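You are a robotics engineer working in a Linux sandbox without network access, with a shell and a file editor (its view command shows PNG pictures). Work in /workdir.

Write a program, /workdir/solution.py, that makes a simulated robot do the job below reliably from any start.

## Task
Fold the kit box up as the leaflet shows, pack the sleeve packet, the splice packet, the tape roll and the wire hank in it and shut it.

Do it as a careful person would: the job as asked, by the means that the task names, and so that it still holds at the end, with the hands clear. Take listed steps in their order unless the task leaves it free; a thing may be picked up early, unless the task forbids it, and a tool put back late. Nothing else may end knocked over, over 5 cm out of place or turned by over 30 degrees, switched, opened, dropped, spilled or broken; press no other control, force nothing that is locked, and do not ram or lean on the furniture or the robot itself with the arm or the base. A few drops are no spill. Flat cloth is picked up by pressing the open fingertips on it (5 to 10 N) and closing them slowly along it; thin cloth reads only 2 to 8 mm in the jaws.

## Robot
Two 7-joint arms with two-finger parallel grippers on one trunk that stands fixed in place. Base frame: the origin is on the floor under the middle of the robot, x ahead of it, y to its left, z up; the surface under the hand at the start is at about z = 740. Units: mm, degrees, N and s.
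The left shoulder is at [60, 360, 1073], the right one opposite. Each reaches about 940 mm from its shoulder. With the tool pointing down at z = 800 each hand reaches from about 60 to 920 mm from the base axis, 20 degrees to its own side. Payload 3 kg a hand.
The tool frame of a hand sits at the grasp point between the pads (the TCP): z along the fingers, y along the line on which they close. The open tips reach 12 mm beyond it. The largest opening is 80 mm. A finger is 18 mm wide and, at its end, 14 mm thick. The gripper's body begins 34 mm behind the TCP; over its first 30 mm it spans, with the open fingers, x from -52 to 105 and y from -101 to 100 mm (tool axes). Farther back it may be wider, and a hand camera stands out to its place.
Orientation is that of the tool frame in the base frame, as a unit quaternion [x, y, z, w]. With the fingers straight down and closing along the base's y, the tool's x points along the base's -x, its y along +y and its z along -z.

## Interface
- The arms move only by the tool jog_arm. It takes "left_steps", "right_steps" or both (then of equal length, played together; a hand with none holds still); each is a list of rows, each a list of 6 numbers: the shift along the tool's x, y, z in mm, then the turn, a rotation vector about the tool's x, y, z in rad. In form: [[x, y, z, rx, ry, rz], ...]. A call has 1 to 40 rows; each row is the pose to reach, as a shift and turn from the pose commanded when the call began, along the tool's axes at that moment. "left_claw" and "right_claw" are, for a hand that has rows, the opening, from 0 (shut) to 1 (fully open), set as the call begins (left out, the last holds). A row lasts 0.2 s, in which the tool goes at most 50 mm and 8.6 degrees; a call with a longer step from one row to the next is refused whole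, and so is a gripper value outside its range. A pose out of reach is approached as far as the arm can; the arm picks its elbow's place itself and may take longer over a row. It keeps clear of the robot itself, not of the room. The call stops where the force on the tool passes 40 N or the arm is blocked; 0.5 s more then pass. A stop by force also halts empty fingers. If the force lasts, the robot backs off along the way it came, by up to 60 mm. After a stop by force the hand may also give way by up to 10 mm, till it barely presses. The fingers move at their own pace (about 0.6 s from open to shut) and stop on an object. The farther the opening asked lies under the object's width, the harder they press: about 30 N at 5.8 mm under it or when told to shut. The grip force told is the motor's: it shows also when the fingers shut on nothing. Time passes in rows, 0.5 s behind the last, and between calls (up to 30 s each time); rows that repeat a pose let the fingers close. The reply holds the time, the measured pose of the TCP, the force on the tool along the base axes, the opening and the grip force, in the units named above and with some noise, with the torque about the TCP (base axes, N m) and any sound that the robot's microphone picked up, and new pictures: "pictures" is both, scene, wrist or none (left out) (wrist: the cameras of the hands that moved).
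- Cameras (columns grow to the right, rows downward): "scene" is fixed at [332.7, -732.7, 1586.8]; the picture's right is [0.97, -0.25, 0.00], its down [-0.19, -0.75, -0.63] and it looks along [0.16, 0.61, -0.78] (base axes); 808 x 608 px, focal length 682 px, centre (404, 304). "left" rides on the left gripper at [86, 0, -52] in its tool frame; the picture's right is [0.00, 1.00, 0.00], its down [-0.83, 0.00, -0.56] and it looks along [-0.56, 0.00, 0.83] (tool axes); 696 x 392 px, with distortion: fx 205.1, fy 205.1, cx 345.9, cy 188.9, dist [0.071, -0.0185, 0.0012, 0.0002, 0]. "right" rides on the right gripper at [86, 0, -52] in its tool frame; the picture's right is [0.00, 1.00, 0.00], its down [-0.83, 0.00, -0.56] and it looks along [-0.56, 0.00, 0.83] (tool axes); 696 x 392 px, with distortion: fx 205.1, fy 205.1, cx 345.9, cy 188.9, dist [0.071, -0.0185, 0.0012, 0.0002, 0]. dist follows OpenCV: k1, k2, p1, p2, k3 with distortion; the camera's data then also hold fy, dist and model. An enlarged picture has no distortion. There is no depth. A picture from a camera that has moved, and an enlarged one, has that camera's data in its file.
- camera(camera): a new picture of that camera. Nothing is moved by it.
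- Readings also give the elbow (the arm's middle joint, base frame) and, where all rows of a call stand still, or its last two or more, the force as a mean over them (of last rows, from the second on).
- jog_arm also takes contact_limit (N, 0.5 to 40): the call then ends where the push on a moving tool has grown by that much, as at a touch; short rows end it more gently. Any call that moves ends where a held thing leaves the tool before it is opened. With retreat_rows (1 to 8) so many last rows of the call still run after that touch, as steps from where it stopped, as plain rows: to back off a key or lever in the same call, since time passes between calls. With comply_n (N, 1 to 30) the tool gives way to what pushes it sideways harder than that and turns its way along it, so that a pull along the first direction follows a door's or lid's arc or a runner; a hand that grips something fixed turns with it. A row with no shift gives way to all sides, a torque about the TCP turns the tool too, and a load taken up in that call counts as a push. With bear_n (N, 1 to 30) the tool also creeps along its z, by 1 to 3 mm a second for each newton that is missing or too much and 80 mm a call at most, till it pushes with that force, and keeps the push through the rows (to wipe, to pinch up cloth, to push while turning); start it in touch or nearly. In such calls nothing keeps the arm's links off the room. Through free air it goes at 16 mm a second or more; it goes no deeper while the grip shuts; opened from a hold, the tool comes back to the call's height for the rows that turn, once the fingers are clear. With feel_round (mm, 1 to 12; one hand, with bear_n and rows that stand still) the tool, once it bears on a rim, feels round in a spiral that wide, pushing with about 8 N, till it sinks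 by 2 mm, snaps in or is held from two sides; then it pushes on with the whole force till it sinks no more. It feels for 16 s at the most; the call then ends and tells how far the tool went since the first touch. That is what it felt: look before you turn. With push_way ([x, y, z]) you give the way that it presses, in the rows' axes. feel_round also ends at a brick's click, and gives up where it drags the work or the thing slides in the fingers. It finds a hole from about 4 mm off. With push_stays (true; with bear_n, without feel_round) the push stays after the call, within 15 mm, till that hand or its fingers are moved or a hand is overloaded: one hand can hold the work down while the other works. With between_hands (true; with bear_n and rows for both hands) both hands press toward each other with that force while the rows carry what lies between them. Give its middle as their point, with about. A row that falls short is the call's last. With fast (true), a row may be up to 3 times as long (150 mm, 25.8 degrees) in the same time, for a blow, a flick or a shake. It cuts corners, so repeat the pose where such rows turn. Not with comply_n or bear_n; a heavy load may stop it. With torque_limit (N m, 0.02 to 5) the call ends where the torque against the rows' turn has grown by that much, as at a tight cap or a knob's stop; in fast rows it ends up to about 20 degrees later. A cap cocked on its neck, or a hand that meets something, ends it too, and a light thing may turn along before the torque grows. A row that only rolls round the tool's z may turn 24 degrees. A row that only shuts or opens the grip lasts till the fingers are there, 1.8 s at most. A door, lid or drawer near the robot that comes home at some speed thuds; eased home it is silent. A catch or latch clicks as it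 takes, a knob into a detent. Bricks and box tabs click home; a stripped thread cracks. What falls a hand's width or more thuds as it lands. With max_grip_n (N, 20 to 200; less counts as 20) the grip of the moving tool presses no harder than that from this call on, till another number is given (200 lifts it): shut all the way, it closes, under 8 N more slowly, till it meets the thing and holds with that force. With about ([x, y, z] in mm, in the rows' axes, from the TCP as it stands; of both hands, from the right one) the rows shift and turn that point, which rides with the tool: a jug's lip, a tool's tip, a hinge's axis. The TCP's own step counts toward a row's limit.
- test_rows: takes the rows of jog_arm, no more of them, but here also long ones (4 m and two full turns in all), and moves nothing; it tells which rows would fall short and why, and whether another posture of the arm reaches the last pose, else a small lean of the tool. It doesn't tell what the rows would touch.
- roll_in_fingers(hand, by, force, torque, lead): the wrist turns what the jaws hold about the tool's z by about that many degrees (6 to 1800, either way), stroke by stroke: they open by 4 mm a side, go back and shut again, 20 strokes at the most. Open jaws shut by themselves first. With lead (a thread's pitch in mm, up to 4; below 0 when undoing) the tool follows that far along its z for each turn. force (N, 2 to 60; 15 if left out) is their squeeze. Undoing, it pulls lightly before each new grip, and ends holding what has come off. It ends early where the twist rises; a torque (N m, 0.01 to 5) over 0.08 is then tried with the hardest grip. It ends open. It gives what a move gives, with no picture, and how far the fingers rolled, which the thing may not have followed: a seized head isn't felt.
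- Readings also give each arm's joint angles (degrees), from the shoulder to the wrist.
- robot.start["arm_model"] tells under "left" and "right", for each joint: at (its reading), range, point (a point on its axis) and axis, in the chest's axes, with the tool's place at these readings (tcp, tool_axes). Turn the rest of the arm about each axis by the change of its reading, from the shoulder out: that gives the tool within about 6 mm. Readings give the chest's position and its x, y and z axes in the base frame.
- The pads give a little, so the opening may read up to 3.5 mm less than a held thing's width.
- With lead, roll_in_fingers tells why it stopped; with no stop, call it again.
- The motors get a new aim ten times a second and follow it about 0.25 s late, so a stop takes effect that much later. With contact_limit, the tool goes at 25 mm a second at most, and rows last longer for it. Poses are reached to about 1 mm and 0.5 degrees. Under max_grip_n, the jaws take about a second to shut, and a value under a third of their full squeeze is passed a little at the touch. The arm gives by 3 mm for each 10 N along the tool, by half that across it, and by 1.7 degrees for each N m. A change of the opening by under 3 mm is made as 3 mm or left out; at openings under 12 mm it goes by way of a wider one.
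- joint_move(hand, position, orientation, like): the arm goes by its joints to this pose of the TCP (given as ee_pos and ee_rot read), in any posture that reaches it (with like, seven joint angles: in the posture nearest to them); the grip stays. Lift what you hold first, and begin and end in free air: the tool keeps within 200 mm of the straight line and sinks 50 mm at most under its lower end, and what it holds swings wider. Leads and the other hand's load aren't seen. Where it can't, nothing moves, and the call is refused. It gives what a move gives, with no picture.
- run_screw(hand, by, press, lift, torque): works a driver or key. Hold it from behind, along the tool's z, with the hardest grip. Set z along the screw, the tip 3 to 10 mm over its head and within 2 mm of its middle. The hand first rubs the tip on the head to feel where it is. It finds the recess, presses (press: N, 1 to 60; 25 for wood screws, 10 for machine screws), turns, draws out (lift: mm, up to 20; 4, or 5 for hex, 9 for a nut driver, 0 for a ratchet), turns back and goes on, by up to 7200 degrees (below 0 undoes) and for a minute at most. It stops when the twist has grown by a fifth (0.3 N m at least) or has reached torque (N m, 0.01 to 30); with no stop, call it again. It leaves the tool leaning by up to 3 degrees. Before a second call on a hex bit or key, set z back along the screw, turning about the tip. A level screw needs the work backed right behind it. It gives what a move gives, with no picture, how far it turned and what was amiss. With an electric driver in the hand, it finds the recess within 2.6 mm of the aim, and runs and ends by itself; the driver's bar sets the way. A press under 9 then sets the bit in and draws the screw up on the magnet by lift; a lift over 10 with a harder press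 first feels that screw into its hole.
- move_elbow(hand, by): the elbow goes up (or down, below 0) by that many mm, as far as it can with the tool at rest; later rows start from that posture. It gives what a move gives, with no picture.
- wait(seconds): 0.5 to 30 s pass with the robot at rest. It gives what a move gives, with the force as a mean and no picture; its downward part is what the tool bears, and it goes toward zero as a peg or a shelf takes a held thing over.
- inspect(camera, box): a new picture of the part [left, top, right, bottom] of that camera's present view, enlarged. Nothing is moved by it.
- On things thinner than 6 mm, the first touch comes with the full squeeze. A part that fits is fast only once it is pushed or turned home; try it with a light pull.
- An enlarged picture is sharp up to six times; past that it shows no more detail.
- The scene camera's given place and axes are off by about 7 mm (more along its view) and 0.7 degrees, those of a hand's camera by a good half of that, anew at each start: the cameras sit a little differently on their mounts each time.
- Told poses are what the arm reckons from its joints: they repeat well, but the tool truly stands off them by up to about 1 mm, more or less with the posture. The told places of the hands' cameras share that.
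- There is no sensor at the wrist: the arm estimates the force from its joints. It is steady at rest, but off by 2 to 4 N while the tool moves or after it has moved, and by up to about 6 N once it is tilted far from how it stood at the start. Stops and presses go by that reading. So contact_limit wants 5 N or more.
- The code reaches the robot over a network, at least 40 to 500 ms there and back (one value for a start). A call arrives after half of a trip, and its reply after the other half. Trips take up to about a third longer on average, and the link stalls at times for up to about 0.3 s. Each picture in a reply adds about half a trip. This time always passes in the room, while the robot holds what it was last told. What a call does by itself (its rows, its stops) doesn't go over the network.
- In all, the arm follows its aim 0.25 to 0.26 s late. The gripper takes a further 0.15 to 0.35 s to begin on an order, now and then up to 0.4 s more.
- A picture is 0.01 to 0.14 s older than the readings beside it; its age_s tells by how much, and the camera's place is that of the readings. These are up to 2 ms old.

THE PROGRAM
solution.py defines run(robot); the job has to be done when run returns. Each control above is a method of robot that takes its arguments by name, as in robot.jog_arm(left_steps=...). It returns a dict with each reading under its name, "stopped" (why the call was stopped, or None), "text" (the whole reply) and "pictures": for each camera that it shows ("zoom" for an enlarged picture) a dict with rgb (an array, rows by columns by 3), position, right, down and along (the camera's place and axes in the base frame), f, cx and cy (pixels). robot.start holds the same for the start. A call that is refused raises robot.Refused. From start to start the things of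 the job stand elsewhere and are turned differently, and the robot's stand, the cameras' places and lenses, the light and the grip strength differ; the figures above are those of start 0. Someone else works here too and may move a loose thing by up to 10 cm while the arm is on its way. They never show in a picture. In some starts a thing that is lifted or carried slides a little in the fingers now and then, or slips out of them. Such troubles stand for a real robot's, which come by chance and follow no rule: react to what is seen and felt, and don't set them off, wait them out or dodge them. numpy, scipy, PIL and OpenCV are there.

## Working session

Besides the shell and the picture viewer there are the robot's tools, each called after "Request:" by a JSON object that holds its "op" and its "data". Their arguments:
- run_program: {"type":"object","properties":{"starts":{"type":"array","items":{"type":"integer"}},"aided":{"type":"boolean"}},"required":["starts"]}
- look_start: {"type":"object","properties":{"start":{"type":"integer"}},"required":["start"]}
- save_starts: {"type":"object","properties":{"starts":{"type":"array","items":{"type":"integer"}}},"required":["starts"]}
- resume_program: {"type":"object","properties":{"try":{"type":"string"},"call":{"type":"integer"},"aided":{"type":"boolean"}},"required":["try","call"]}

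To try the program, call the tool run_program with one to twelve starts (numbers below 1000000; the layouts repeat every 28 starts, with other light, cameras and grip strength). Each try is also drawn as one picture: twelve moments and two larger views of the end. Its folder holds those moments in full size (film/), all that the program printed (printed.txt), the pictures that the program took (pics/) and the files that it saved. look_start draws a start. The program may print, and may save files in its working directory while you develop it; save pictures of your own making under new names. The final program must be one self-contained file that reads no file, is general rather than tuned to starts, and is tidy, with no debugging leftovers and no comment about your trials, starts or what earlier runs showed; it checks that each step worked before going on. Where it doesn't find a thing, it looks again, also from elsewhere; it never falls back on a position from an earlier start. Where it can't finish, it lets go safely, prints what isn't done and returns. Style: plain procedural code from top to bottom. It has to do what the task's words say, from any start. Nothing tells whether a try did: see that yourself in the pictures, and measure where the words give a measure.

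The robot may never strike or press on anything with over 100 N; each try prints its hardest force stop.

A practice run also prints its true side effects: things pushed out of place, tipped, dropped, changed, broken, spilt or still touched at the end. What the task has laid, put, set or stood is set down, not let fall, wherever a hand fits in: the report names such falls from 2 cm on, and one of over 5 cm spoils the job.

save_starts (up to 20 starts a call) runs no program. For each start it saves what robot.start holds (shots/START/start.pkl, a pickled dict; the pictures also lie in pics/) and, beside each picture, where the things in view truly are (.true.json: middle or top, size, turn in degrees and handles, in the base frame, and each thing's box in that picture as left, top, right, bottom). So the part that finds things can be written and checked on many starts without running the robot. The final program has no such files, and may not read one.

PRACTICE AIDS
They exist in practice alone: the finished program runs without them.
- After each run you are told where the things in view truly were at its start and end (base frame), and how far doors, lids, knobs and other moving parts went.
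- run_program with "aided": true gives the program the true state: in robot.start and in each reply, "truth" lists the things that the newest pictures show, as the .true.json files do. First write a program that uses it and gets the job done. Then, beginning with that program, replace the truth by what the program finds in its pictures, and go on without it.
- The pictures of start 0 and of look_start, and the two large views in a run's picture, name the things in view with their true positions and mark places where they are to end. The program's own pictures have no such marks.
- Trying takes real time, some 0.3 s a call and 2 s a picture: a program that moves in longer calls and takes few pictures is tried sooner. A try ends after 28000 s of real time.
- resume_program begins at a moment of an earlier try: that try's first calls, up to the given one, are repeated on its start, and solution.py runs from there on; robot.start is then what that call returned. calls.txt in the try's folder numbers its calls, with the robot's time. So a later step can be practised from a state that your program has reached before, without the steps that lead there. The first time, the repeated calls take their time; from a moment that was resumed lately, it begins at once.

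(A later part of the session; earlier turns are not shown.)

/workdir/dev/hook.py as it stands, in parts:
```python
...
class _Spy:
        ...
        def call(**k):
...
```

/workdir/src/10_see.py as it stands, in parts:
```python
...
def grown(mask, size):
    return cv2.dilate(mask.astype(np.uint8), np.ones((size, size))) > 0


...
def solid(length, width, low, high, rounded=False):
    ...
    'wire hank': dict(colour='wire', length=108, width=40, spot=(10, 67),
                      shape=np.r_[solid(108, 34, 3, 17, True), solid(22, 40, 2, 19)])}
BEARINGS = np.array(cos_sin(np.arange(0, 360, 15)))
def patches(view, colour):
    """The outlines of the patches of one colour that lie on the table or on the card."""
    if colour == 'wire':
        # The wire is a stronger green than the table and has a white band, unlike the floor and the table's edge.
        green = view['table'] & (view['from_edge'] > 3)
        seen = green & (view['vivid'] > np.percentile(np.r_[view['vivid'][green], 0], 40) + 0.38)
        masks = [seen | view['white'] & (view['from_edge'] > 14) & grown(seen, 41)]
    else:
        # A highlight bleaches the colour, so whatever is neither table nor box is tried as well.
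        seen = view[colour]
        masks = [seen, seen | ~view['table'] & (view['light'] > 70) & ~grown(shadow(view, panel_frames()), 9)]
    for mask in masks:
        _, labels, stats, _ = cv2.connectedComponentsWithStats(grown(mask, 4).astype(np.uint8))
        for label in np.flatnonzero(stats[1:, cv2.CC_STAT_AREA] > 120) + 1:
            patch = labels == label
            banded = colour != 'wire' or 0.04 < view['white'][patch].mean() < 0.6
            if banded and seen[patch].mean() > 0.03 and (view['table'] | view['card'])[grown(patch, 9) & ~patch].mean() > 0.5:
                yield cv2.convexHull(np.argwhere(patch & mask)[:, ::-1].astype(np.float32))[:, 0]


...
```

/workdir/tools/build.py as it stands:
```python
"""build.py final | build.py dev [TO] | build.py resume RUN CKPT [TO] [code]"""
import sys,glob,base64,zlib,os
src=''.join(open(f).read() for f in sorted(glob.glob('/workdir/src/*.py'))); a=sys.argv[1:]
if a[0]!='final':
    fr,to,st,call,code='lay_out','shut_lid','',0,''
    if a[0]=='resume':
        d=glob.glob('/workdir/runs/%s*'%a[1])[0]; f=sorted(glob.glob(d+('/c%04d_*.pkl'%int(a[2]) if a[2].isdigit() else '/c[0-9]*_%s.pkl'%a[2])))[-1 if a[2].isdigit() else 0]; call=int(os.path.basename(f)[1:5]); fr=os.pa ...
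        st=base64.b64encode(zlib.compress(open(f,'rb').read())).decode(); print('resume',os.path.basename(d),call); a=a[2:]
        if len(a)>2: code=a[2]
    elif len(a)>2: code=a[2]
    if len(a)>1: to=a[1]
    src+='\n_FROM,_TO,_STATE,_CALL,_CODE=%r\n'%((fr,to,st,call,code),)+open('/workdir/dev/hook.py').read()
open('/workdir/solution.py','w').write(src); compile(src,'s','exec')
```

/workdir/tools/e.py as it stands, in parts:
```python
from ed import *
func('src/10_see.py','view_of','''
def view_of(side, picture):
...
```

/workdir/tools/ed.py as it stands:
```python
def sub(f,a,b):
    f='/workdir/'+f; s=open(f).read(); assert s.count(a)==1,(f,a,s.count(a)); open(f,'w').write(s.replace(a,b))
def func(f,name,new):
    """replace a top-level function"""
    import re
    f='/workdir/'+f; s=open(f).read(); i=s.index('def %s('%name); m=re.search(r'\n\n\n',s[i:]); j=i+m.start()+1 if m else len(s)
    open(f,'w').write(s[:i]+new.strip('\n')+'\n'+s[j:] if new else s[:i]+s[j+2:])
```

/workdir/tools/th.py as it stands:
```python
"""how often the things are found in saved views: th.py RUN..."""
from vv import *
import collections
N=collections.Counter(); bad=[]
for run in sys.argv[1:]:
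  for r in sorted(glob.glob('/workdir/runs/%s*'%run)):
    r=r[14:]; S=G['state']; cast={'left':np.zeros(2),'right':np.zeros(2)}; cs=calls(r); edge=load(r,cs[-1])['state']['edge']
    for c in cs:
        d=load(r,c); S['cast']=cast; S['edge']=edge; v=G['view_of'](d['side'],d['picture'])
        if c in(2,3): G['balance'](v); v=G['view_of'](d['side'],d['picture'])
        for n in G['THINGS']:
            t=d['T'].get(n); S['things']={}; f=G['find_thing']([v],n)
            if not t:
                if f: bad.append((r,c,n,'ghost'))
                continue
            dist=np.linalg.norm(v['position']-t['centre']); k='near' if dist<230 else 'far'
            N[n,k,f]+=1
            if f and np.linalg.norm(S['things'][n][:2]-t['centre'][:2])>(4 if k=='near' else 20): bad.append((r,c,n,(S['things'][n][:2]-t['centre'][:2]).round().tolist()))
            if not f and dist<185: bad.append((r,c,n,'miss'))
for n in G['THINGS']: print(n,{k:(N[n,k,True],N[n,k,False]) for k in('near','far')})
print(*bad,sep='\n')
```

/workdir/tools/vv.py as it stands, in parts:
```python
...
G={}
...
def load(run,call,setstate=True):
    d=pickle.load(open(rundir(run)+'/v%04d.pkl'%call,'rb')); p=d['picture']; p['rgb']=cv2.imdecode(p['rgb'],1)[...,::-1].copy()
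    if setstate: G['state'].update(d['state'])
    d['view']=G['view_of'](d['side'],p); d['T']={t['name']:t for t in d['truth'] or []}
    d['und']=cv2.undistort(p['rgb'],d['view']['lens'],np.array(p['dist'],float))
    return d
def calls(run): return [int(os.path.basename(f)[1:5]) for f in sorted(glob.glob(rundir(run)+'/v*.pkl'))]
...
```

View /workdir/view/s.png

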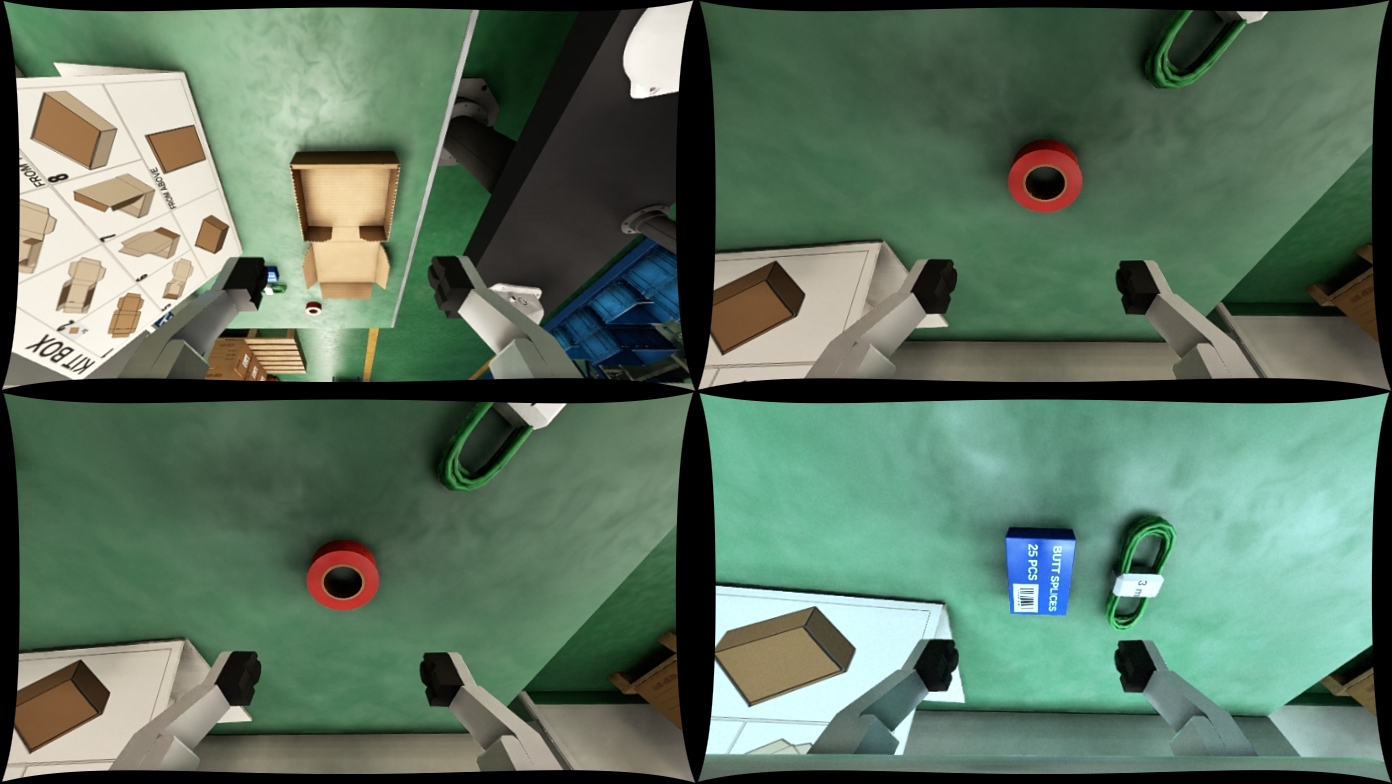

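```bash
cd /workdir/tools; cat > hk.py <<'E'
"""hank masks: hk.py run/call..."""
from vv import *
rows=[]
for a in sys.argv[1:]:
    r,c=a.split('/'); S=G['state']; cast={'left':np.zeros(2),'right':np.zeros(2)}; cs=calls(r); edge=load(r,cs[-1])['state']['edge']
    for k in (2,3):
        d=load(r,k); S['cast']=cast; S['edge']=edge; G['balance'](G['view_of'](d['side'],d['picture']))
    d=load(r,int(c)); S['cast']=cast; S['edge']=edge; v=G['view_of'](d['side'],d['picture'])
    t=d['T']['wire hank']; (u,w),_=G['project'](v,np.array(t['centre'],float)); u=int(np.clip(u,90,606)); w=int(np.clip(w,90,302))
    green=v['table']&(v['from_edge']>3); p=np.percentile(v['vivid'][green],40); seen=green&(v['vivid']>p+.38)
    rgb=cv2.undistort(d['picture']['rgb'],v['lens'],np.array(d['picture']['dist']))
    m=np.dstack([seen*255,(v['white']&G['grown'](seen,41))*255,v['table']*80]).astype(np.uint8)
    vi=np.clip((v['vivid']-p)*255,0,255).astype(np.uint8); 
    S['things']={}; f=G['find_thing']([v],'wire hank')
    print(a,'p40 %.2f'%p,f and (S['things']['wire hank'][:2]-t['centre'][:2]).round(1), f and round(G['wrap'](S['things']['wire hank'][2]-t['yaw'],180)))
    rows.append(np.vstack([x[w-90:w+90,u-90:u+90] for x in (rgb,np.dstack([vi]*3),m)]))
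cv2.imwrite('/workdir/view/s.png',cv2.resize(np.hstack(rows),None,fx=1.5,fy=1.5)[...,::-1])
E
python hk.py 066_start149/421 066_start149/36 066_start149/8 062_start37/36 062_start37/38 062_start48/10
```

```text
066_start149/421 p40 0.38 [-10.3  -6.7] 5
066_start149/36 p40 0.34 [-9.1 -3.3] 3
066_start149/8 p40 0.40 False False
062_start37/36 p40 0.42 [-8.1 -0.8] 7
062_start37/38 p40 0.41 [-8.7 -2.5] 9
062_start48/10 p40 0.49 [-6.8 -7.8] 5
```

View /workdir/view/s.png

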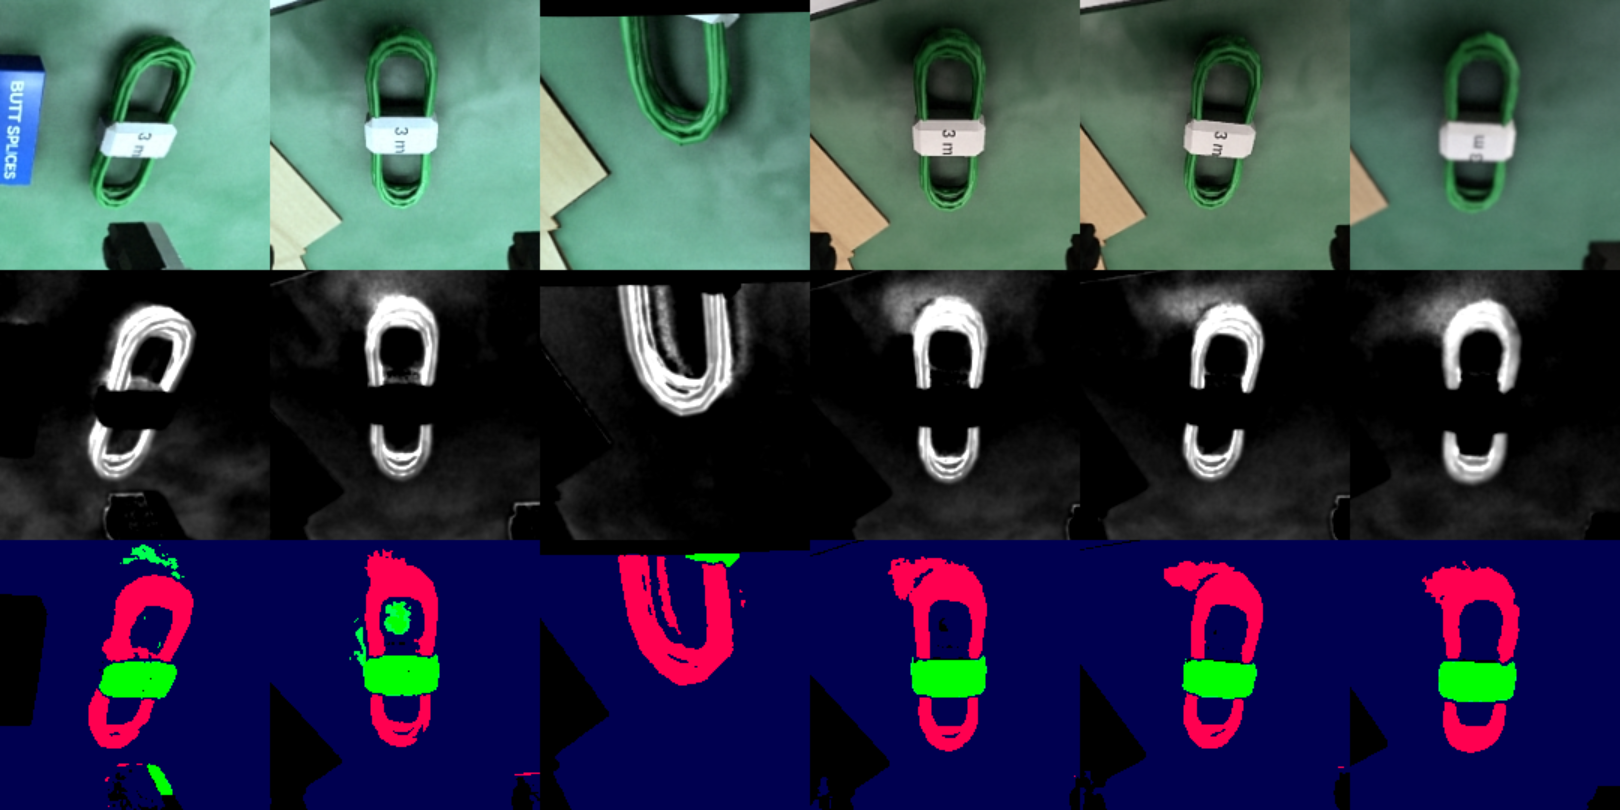

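```bash
cd /workdir/tools; python - <<'E'
from ed import *
sub('src/10_see.py',"""        seen = green & (view['vivid'] > np.percentile(np.r_[view['vivid'][green], 0], 40) + 0.38)
        masks = [seen | view['white'] & (view['from_edge'] > 14) & grown(seen, 41)]
""","""        excess = green * (view['vivid'] - np.percentile(np.r_[view['vivid'][green], 0], 40))
        seen = excess > 0.38
        band = view['white'] & ~view['table'] & (view['from_edge'] > 14) & grown(seen, 41)
        masks = [seen | band, (excess > 0.7) | band]
""")
E
python hk.py 066_start149/421 066_start149/36 066_start149/8 062_start37/36 062_start37/38 062_start48/10; python th.py 066 062 060; python sv.py "[((1,1,1),)*2]" | cut -c1-15,36-40,75-220
```

```text
066_start149/421 p40 0.38 [-0.6 -2.8] 3
066_start149/36 p40 0.34 [-8.9 -2.7] 2
066_start149/8 p40 0.40 False False
062_start37/36 p40 0.42 [-8.1 -0.8] 7
062_start37/38 p40 0.41 [-8.7 -2.5] 9
062_start48/10 p40 0.49 [-6.8 -7.8] 5
tape roll {'near': (17, 0), 'far': (277, 366)}
splice packet {'near': (13, 2), 'far': (229, 407)}
sleeve packet {'near': (14, 2), 'far': (238, 410)}
wire hank {'near': (22, 9), 'far': (96, 488)}
('066_start113', 8, 'tape roll', [4.0, -3.0])
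('066_start113', 8, 'wire hank', [5.0, -1.0])
('066_start113', 10, 'tape roll', [3.0, -3.0])
('066_start113', 10, 'wire hank', [4.0, -1.0])
('066_start113', 24, 'splice packet', [1.0, 6.0])
('066_start113', 388, 'wire hank', 'miss')
('066_start113', 390, 'wire hank', 'miss')
('066_start149', 5, 'sleeve packet', [-10.0, 20.0])
('066_start149', 8, 'wire hank', 'miss')
('066_start149', 22, 'splice packet', [-3.0, 3.0])
('066_start149', 36, 'wire hank', [-9.0, -3.0])
('066_start149', 360, 'sleeve packet', [74.0, 1008.0])
('066_start50', 53, 'sleeve packet', [11.0, -19.0])
('062_start37', 8, 'wire hank', 'miss')
('062_start37', 36, 'wire hank', [-8.0, -1.0])
('062_start37', 38, 'wire hank', [-9.0, -3.0])
('062_start37', 67, 'wire hank', [3.0, 52.0])
('062_start48', 5, 'sleeve packet', [-18.0, 11.0])
('062_start48', 8, 'wire hank', [-6.0, -6.0])
('062_start48', 10, 'wire hank', [-7.0, -8.0])
('062_start50', 60, 'sleeve packet', [10.0, -18.0])
('060_start31', 2, 'sleeve packet', [-0.0, -25.0])
('060_start31', 6, 'tape roll', [-1.0, -22.0])
('060_start31', 8, 'sleeve packet', [1.0, -5.0])
('060_start31', 10, 'sleeve packet', [2.0, -4.0])
('060_start31', 56, 'sleeve packet', [-2.0, -26.0])
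('060_start41', 20, 'splice packet', [-3.0, -3.0])
('060_start41', 20, 'sleeve packet', [-4.0, -3.0])
('060_start41', 34, 'sleeve packet', [2.0, 5.0])
('060_start41', 36, 'sleeve packet', [3.0, 4.0])
055_start12 ((1ok [-.] 255.0 [675. 115.  -7.] {'tap': 4, 'spl': 4, 'sle': 1, 'wir': 3}
055_start3 ((1,k [-0.] 405.0 [ 865. -160.    5.] {'tap': 6, 'spl': 8, 'sle': 7, 'wir': 6}
051_start10 ((1ok [   0.] 400.0 [800. -40.   0.] {'tap': 9, 'spl': 9, 'sle': 9, 'wir': 11}
054_start19 ((1ok [  -0.] 400.0 [850. -55.   9.] {'tap': 1, 'spl': 5, 'sle': 8, 'wir': 1}
060_start31 ((1ok [-  0.] 400.0 [ 855. -165.    4.] {'tap': 5, 'spl': 5, 'sle': 5, 'wir': 5}
060_start33 ((1ok [- -0.] 410.0 [775. -95.  -8.] {'tap': 1, 'spl': 3, 'sle': 3, 'wir': 6}
060_start41 ((1AGAIN-2.  0.] 255.0 [675.  30.  13.] {'tap': 4, 'spl': 4, 'sle': 2}
062_start37 ((1ok [ ] 355.0 [ 795. -100.   -5.] {'tap': 4, 'spl': 8, 'sle': 4, 'wir': 6}
062_start48 ((1ok [-.] 450.0 [870. -65.   2.] {'tap': 4, 'spl': 6, 'sle': 8, 'wir': 6}
062_start50 ((1ok [- -1.] 455.0 [880.   5.   9.] {'tap': 5, 'spl': 6, 'sle': 4, 'wir': 2}
062_start61 ((1ok [ ] 405.0 [ 780. -100.   -8.] {'tap': 6, 'spl': 4, 'sle': 5, 'wir': 11}
062_start61 ((1ok [  -0.] 405.0 [785. -85.  -8.] {'tap': 6, 'spl': 4, 'sle': 6, 'wir': 11}
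```

```bash
cd /workdir/tools; python - <<'E'
from ed import *
sub('src/10_see.py',"""        band = view['white'] & ~view['table'] & (view['from_edge'] > 14) & grown(seen, 41)
        masks = [seen | band, (excess > 0.7) | band]
""","""        white = view['white'] & (view['from_edge'] > 14) & grown(seen, 41)
        band = white & ~view['table']
        masks = [seen | white, (excess > 0.7) | band | seen & grown(band, 13)]
""")
E
python hk.py 066_start149/421 066_start149/36 066_start149/8 062_start37/36 062_start37/38 062_start48/10; python th.py 066 062 060 | grep -E "wire"; python sv.py "[((1,1,1),)*2]" | grep -c AGAIN
```

```text
066_start149/421 p40 0.38 [-10.3  -6.7] 5
066_start149/36 p40 0.34 [-9.1 -3.3] 3
066_start149/8 p40 0.40 False False
062_start37/36 p40 0.42 [-8.1 -0.8] 7
062_start37/38 p40 0.41 [-8.7 -2.5] 9
062_start48/10 p40 0.49 [-6.8 -7.8] 5
wire hank {'near': (22, 9), 'far': (96, 488)}
('066_start113', 8, 'wire hank', [5.0, -1.0])
('066_start113', 10, 'wire hank', [4.0, -1.0])
('066_start113', 388, 'wire hank', 'miss')
('066_start113', 390, 'wire hank', 'miss')
('066_start149', 8, 'wire hank', 'miss')
('066_start149', 36, 'wire hank', [-9.0, -3.0])
('066_start149', 421, 'wire hank', [-10.0, -7.0])
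('062_start37', 8, 'wire hank', 'miss')
('062_start37', 36, 'wire hank', [-8.0, -1.0])
('062_start37', 38, 'wire hank', [-9.0, -3.0])
('062_start37', 67, 'wire hank', [3.0, 51.0])
('062_start48', 8, 'wire hank', [-6.0, -6.0])
('062_start48', 10, 'wire hank', [-7.0, -8.0])
0
```

```bash
cd /workdir/tools; sed -i "s|^    rows.append|    print('   ',[(round(e,1),(p[:2]-t['centre'][:2]).round(1).tolist()) for e,p in G['sightings'](v,'wire hank')],[np.round(cv2.minAreaRect(G['on_table'](v,o,12)[:,:2].astype(np.float32))[1]).tolist() for o in G['patches'](v,'wire')])\n    rows.append|; s|m=np.dstack(\[seen\*255|m=np.dstack([seen*100+(green\&(v['vivid']>p+.7))*155|" hk.py; python hk.py 066_start149/421 066_start149/36 062_start37/36 062_start37/38 062_start48/10
```

```text
066_start149/421 p40 0.38 [-10.3  -6.7] 5
    [(np.float64(4.3), [-10.3, -6.7]), (np.float64(5.2), [-0.3, -2.5])] [[123.0, 43.0], [213.0, 95.0], [109.0, 42.0], [208.0, 92.0]]
066_start149/36 p40 0.34 [-9.1 -3.3] 3
    [(np.float64(2.8), [-9.1, -3.3]), (np.float64(4.8), [-4.7, -2.7])] [[45.0, 114.0], [235.0, 104.0], [60.0, 18.0], [39.0, 107.0], [173.0, 103.0]]
062_start37/36 p40 0.42 [-8.1 -0.8] 7
    [(np.float64(4.0), [-8.1, -0.8]), (np.float64(4.7), [-1.1, 1.3])] [[41.0, 114.0], [231.0, 60.0], [38.0, 107.0], [170.0, 59.0]]
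062_start37/38 p40 0.41 [-8.7 -2.5] 9
    [(np.float64(4.5), [-8.7, -2.5]), (np.float64(4.8), [-0.6, 1.1])] [[44.0, 114.0], [323.0, 112.0], [38.0, 107.0], [220.0, 108.0]]
062_start48/10 p40 0.49 [-6.8 -7.8] 5
    [(np.float64(3.8), [-6.8, -7.8]), (np.float64(4.0), [-1.9, -5.4])] [[43.0, 116.0], [358.0, 122.0], [40.0, 109.0], [222.0, 97.0]]
```

View /workdir/view/s.png

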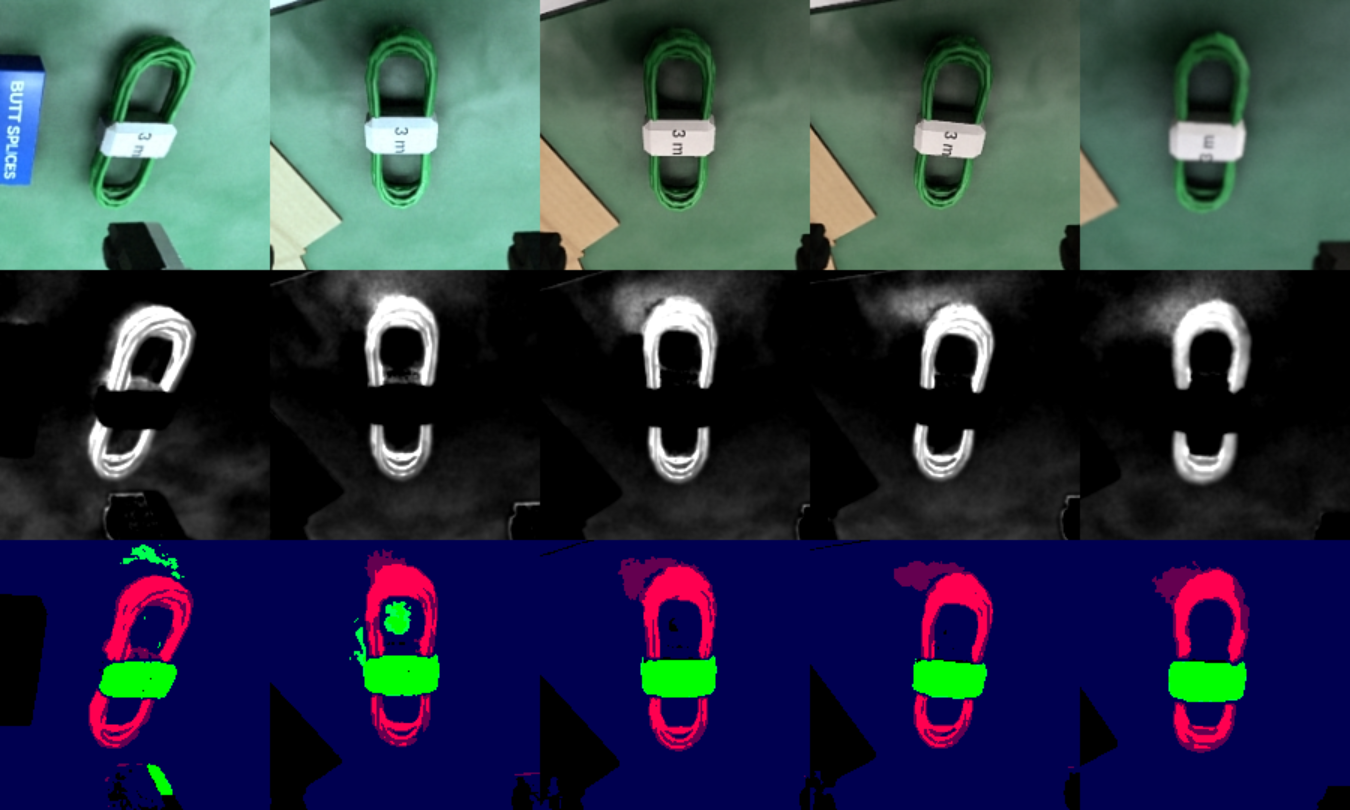

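```bash
cd /workdir/tools; cat > hf.py <<'E'
from vv import *
V=[]
for r in sorted(glob.glob('/workdir/runs/06[0-6]*')):
    r=r[14:]; S=G['state']; cast={'left':np.zeros(2),'right':np.zeros(2)}; cs=calls(r)
    if 2 not in cs: continue
    edge=load(r,cs[-1])['state']['edge']
    for c in cs:
        d=load(r,c); S['cast']=cast; S['edge']=edge
        if c in(2,3): G['balance'](G['view_of'](d['side'],d['picture']))
        t=d['T'].get('wire hank')
        if t and np.linalg.norm(np.array(d['picture']['position'])-t['centre'])<450:
            v=G['view_of'](d['side'],d['picture']); (u,w),_=G['project'](v,np.array(t['centre'],float))
            if 40<w<300 and 60<u<640: V.append((r,c,v,t,dict(S['model']),edge,list(G['patches'](v,'wire'))))
print(len(V))
for L,W,lo,hi in ((108,34,3,17),(104,32,4,16),(100,32,4,16),(100,30,4,16),(98,30,4,16),(96,30,4,16)):
    G['THINGS']['wire hank']['shape']=np.r_[G['solid'](L,W,lo,hi,True),G['solid'](22,40,2,19)]
    out={'near':[],'far':[]}; miss={'near':0,'far':0}
    for r,c,v,t,m,edge,P in V:
        S['model']=m; S['edge']=edge; G['patches']=lambda *a:P
        k='near' if np.linalg.norm(v['position']-t['centre'])<230 else 'far'
        s=list(G['sightings'](v,'wire hank'))
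        if not s: miss[k]+=1; continue
        e,p=min(s,key=lambda x:x[0]); out[k].append((e,np.linalg.norm(p[:2]-t['centre'][:2]),abs(G['wrap'](p[2]-t['yaw'],180))))
    print(L,W,miss,{k:(len(o),np.mean(o,0).round(1).tolist(),np.max(o,0).round(1).tolist()) for k,o in out.items()})
print(t)
E
python hf.py
```

```text
86
108 34 {'near': 0, 'far': 27} {'near': (22, [3.5, 4.4, 1.9], [5.1, 12.3, 8.7]), 'far': (37, [6.5, 3.5, 2.0], [7.9, 7.7, 5.8])}
104 32 {'near': 0, 'far': 26} {'near': (22, [2.7, 3.2, 1.1], [3.9, 10.8, 2.7]), 'far': (38, [4.7, 3.5, 1.3], [6.3, 7.0, 5.3])}
100 32 {'near': 0, 'far': 25} {'near': (22, [2.8, 3.3, 1.0], [4.2, 7.5, 4.0]), 'far': (39, [4.9, 3.6, 1.1], [7.6, 7.1, 4.4])}
100 30 {'near': 0, 'far': 25} {'near': (22, [2.7, 3.4, 0.9], [4.1, 7.6, 4.1]), 'far': (39, [4.8, 3.6, 1.0], [7.4, 7.1, 4.7])}
98 30 {'near': 0, 'far': 24} {'near': (22, [2.9, 3.8, 1.0], [4.6, 8.2, 4.9]), 'far': (40, [5.2, 3.8, 1.1], [6.7, 7.9, 7.5])}
96 30 {'near': 0, 'far': 23} {'near': (22, [3.3, 4.2, 1.1], [5.4, 8.7, 5.5]), 'far': (41, [5.7, 4.0, 1.7], [6.7, 7.6, 10.2])}
{'name': 'wire hank', 'centre': [831.0, 207.0, 750.0], 'size': [108.0, 40.0, 20.0], 'yaw': -71.0, 'tilt': 0, 'foot_top_z': [740.0, 760.0]}
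```

```bash
cd /workdir/tools; python - <<'E'
from ed import *
sub('src/10_see.py',"solid(108, 34, 3, 17, True)","solid(103, 31, 4, 16, True)")
E
python sv.py "[((1,1,1),)*2]" | grep -c AGAIN; cd ..; python tools/build.py dev; cat tools/sm.py
```

```text
0
"""sm.py RUN: one-paragraph summary of each try's log"""
import sys,glob,re
for d in sorted(glob.glob('/workdir/runs/%s*'%sys.argv[1])):
    o=[]
    for l in open(d+'/log.txt'):
        w=l.split(); c,n=w[0],w[2]; rest=' '.join(w[3:]); m=re.search(r'd\[(\S+) (\S+) (\S+)\]',rest)
        big=m and (max(abs(float(m[1])),abs(float(m[2])))>(3 if n=='look' else 7) or abs(float(m[3]))>(1 if n=='look' else 3))
        if m and not big: rest=rest.replace(m[0],'').strip()
        if n=='FAIL': o.append('\n  !!%s %s\n  '%(c,rest.replace('RuntimeError','')[:210]))
        elif n in('STOP','SHORT','SOUND'):
            if 'changed by' not in rest: o.append('<%s %s %s>'%(c,n,rest[:60]))
        elif n=='look':
            if big or float(re.search(r'([\d.]+)%',rest)[1])>2.5: o.append('(%s look %s)'%(c,rest))
        elif n=='survey': o.append(rest)
        elif n=='calibrate': o.append('cal '+rest[:rest.index(']')+1])
        elif n in('lay_out','raise_sides','turn_ears_in','lock_front','shape_lid','pack','shut_lid'): o.append('#%s'%c+(' DONE t'+w[1] if n=='shut_lid' else ''))
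        elif n in('pick','put_aside','carry_blank','pack_thing'): o.append(n[:4]+' '+''.join(x[:3] for x in w[3:] if x in('tape','splice','sleeve','wire'))+(m[0] if big else ''))
        elif n not in('find_thing','choose_grasp','let_go'): o.append(''.join(x[0] for x in n.split('_'))+':'+re.sub(r'\b(Lw|Rw|B|L|Fl)=-?[012]\b ?','',re.sub(r'^(-?\d ?)+','',rest)).strip())
    print(d[14:],'; '.join(o))
```

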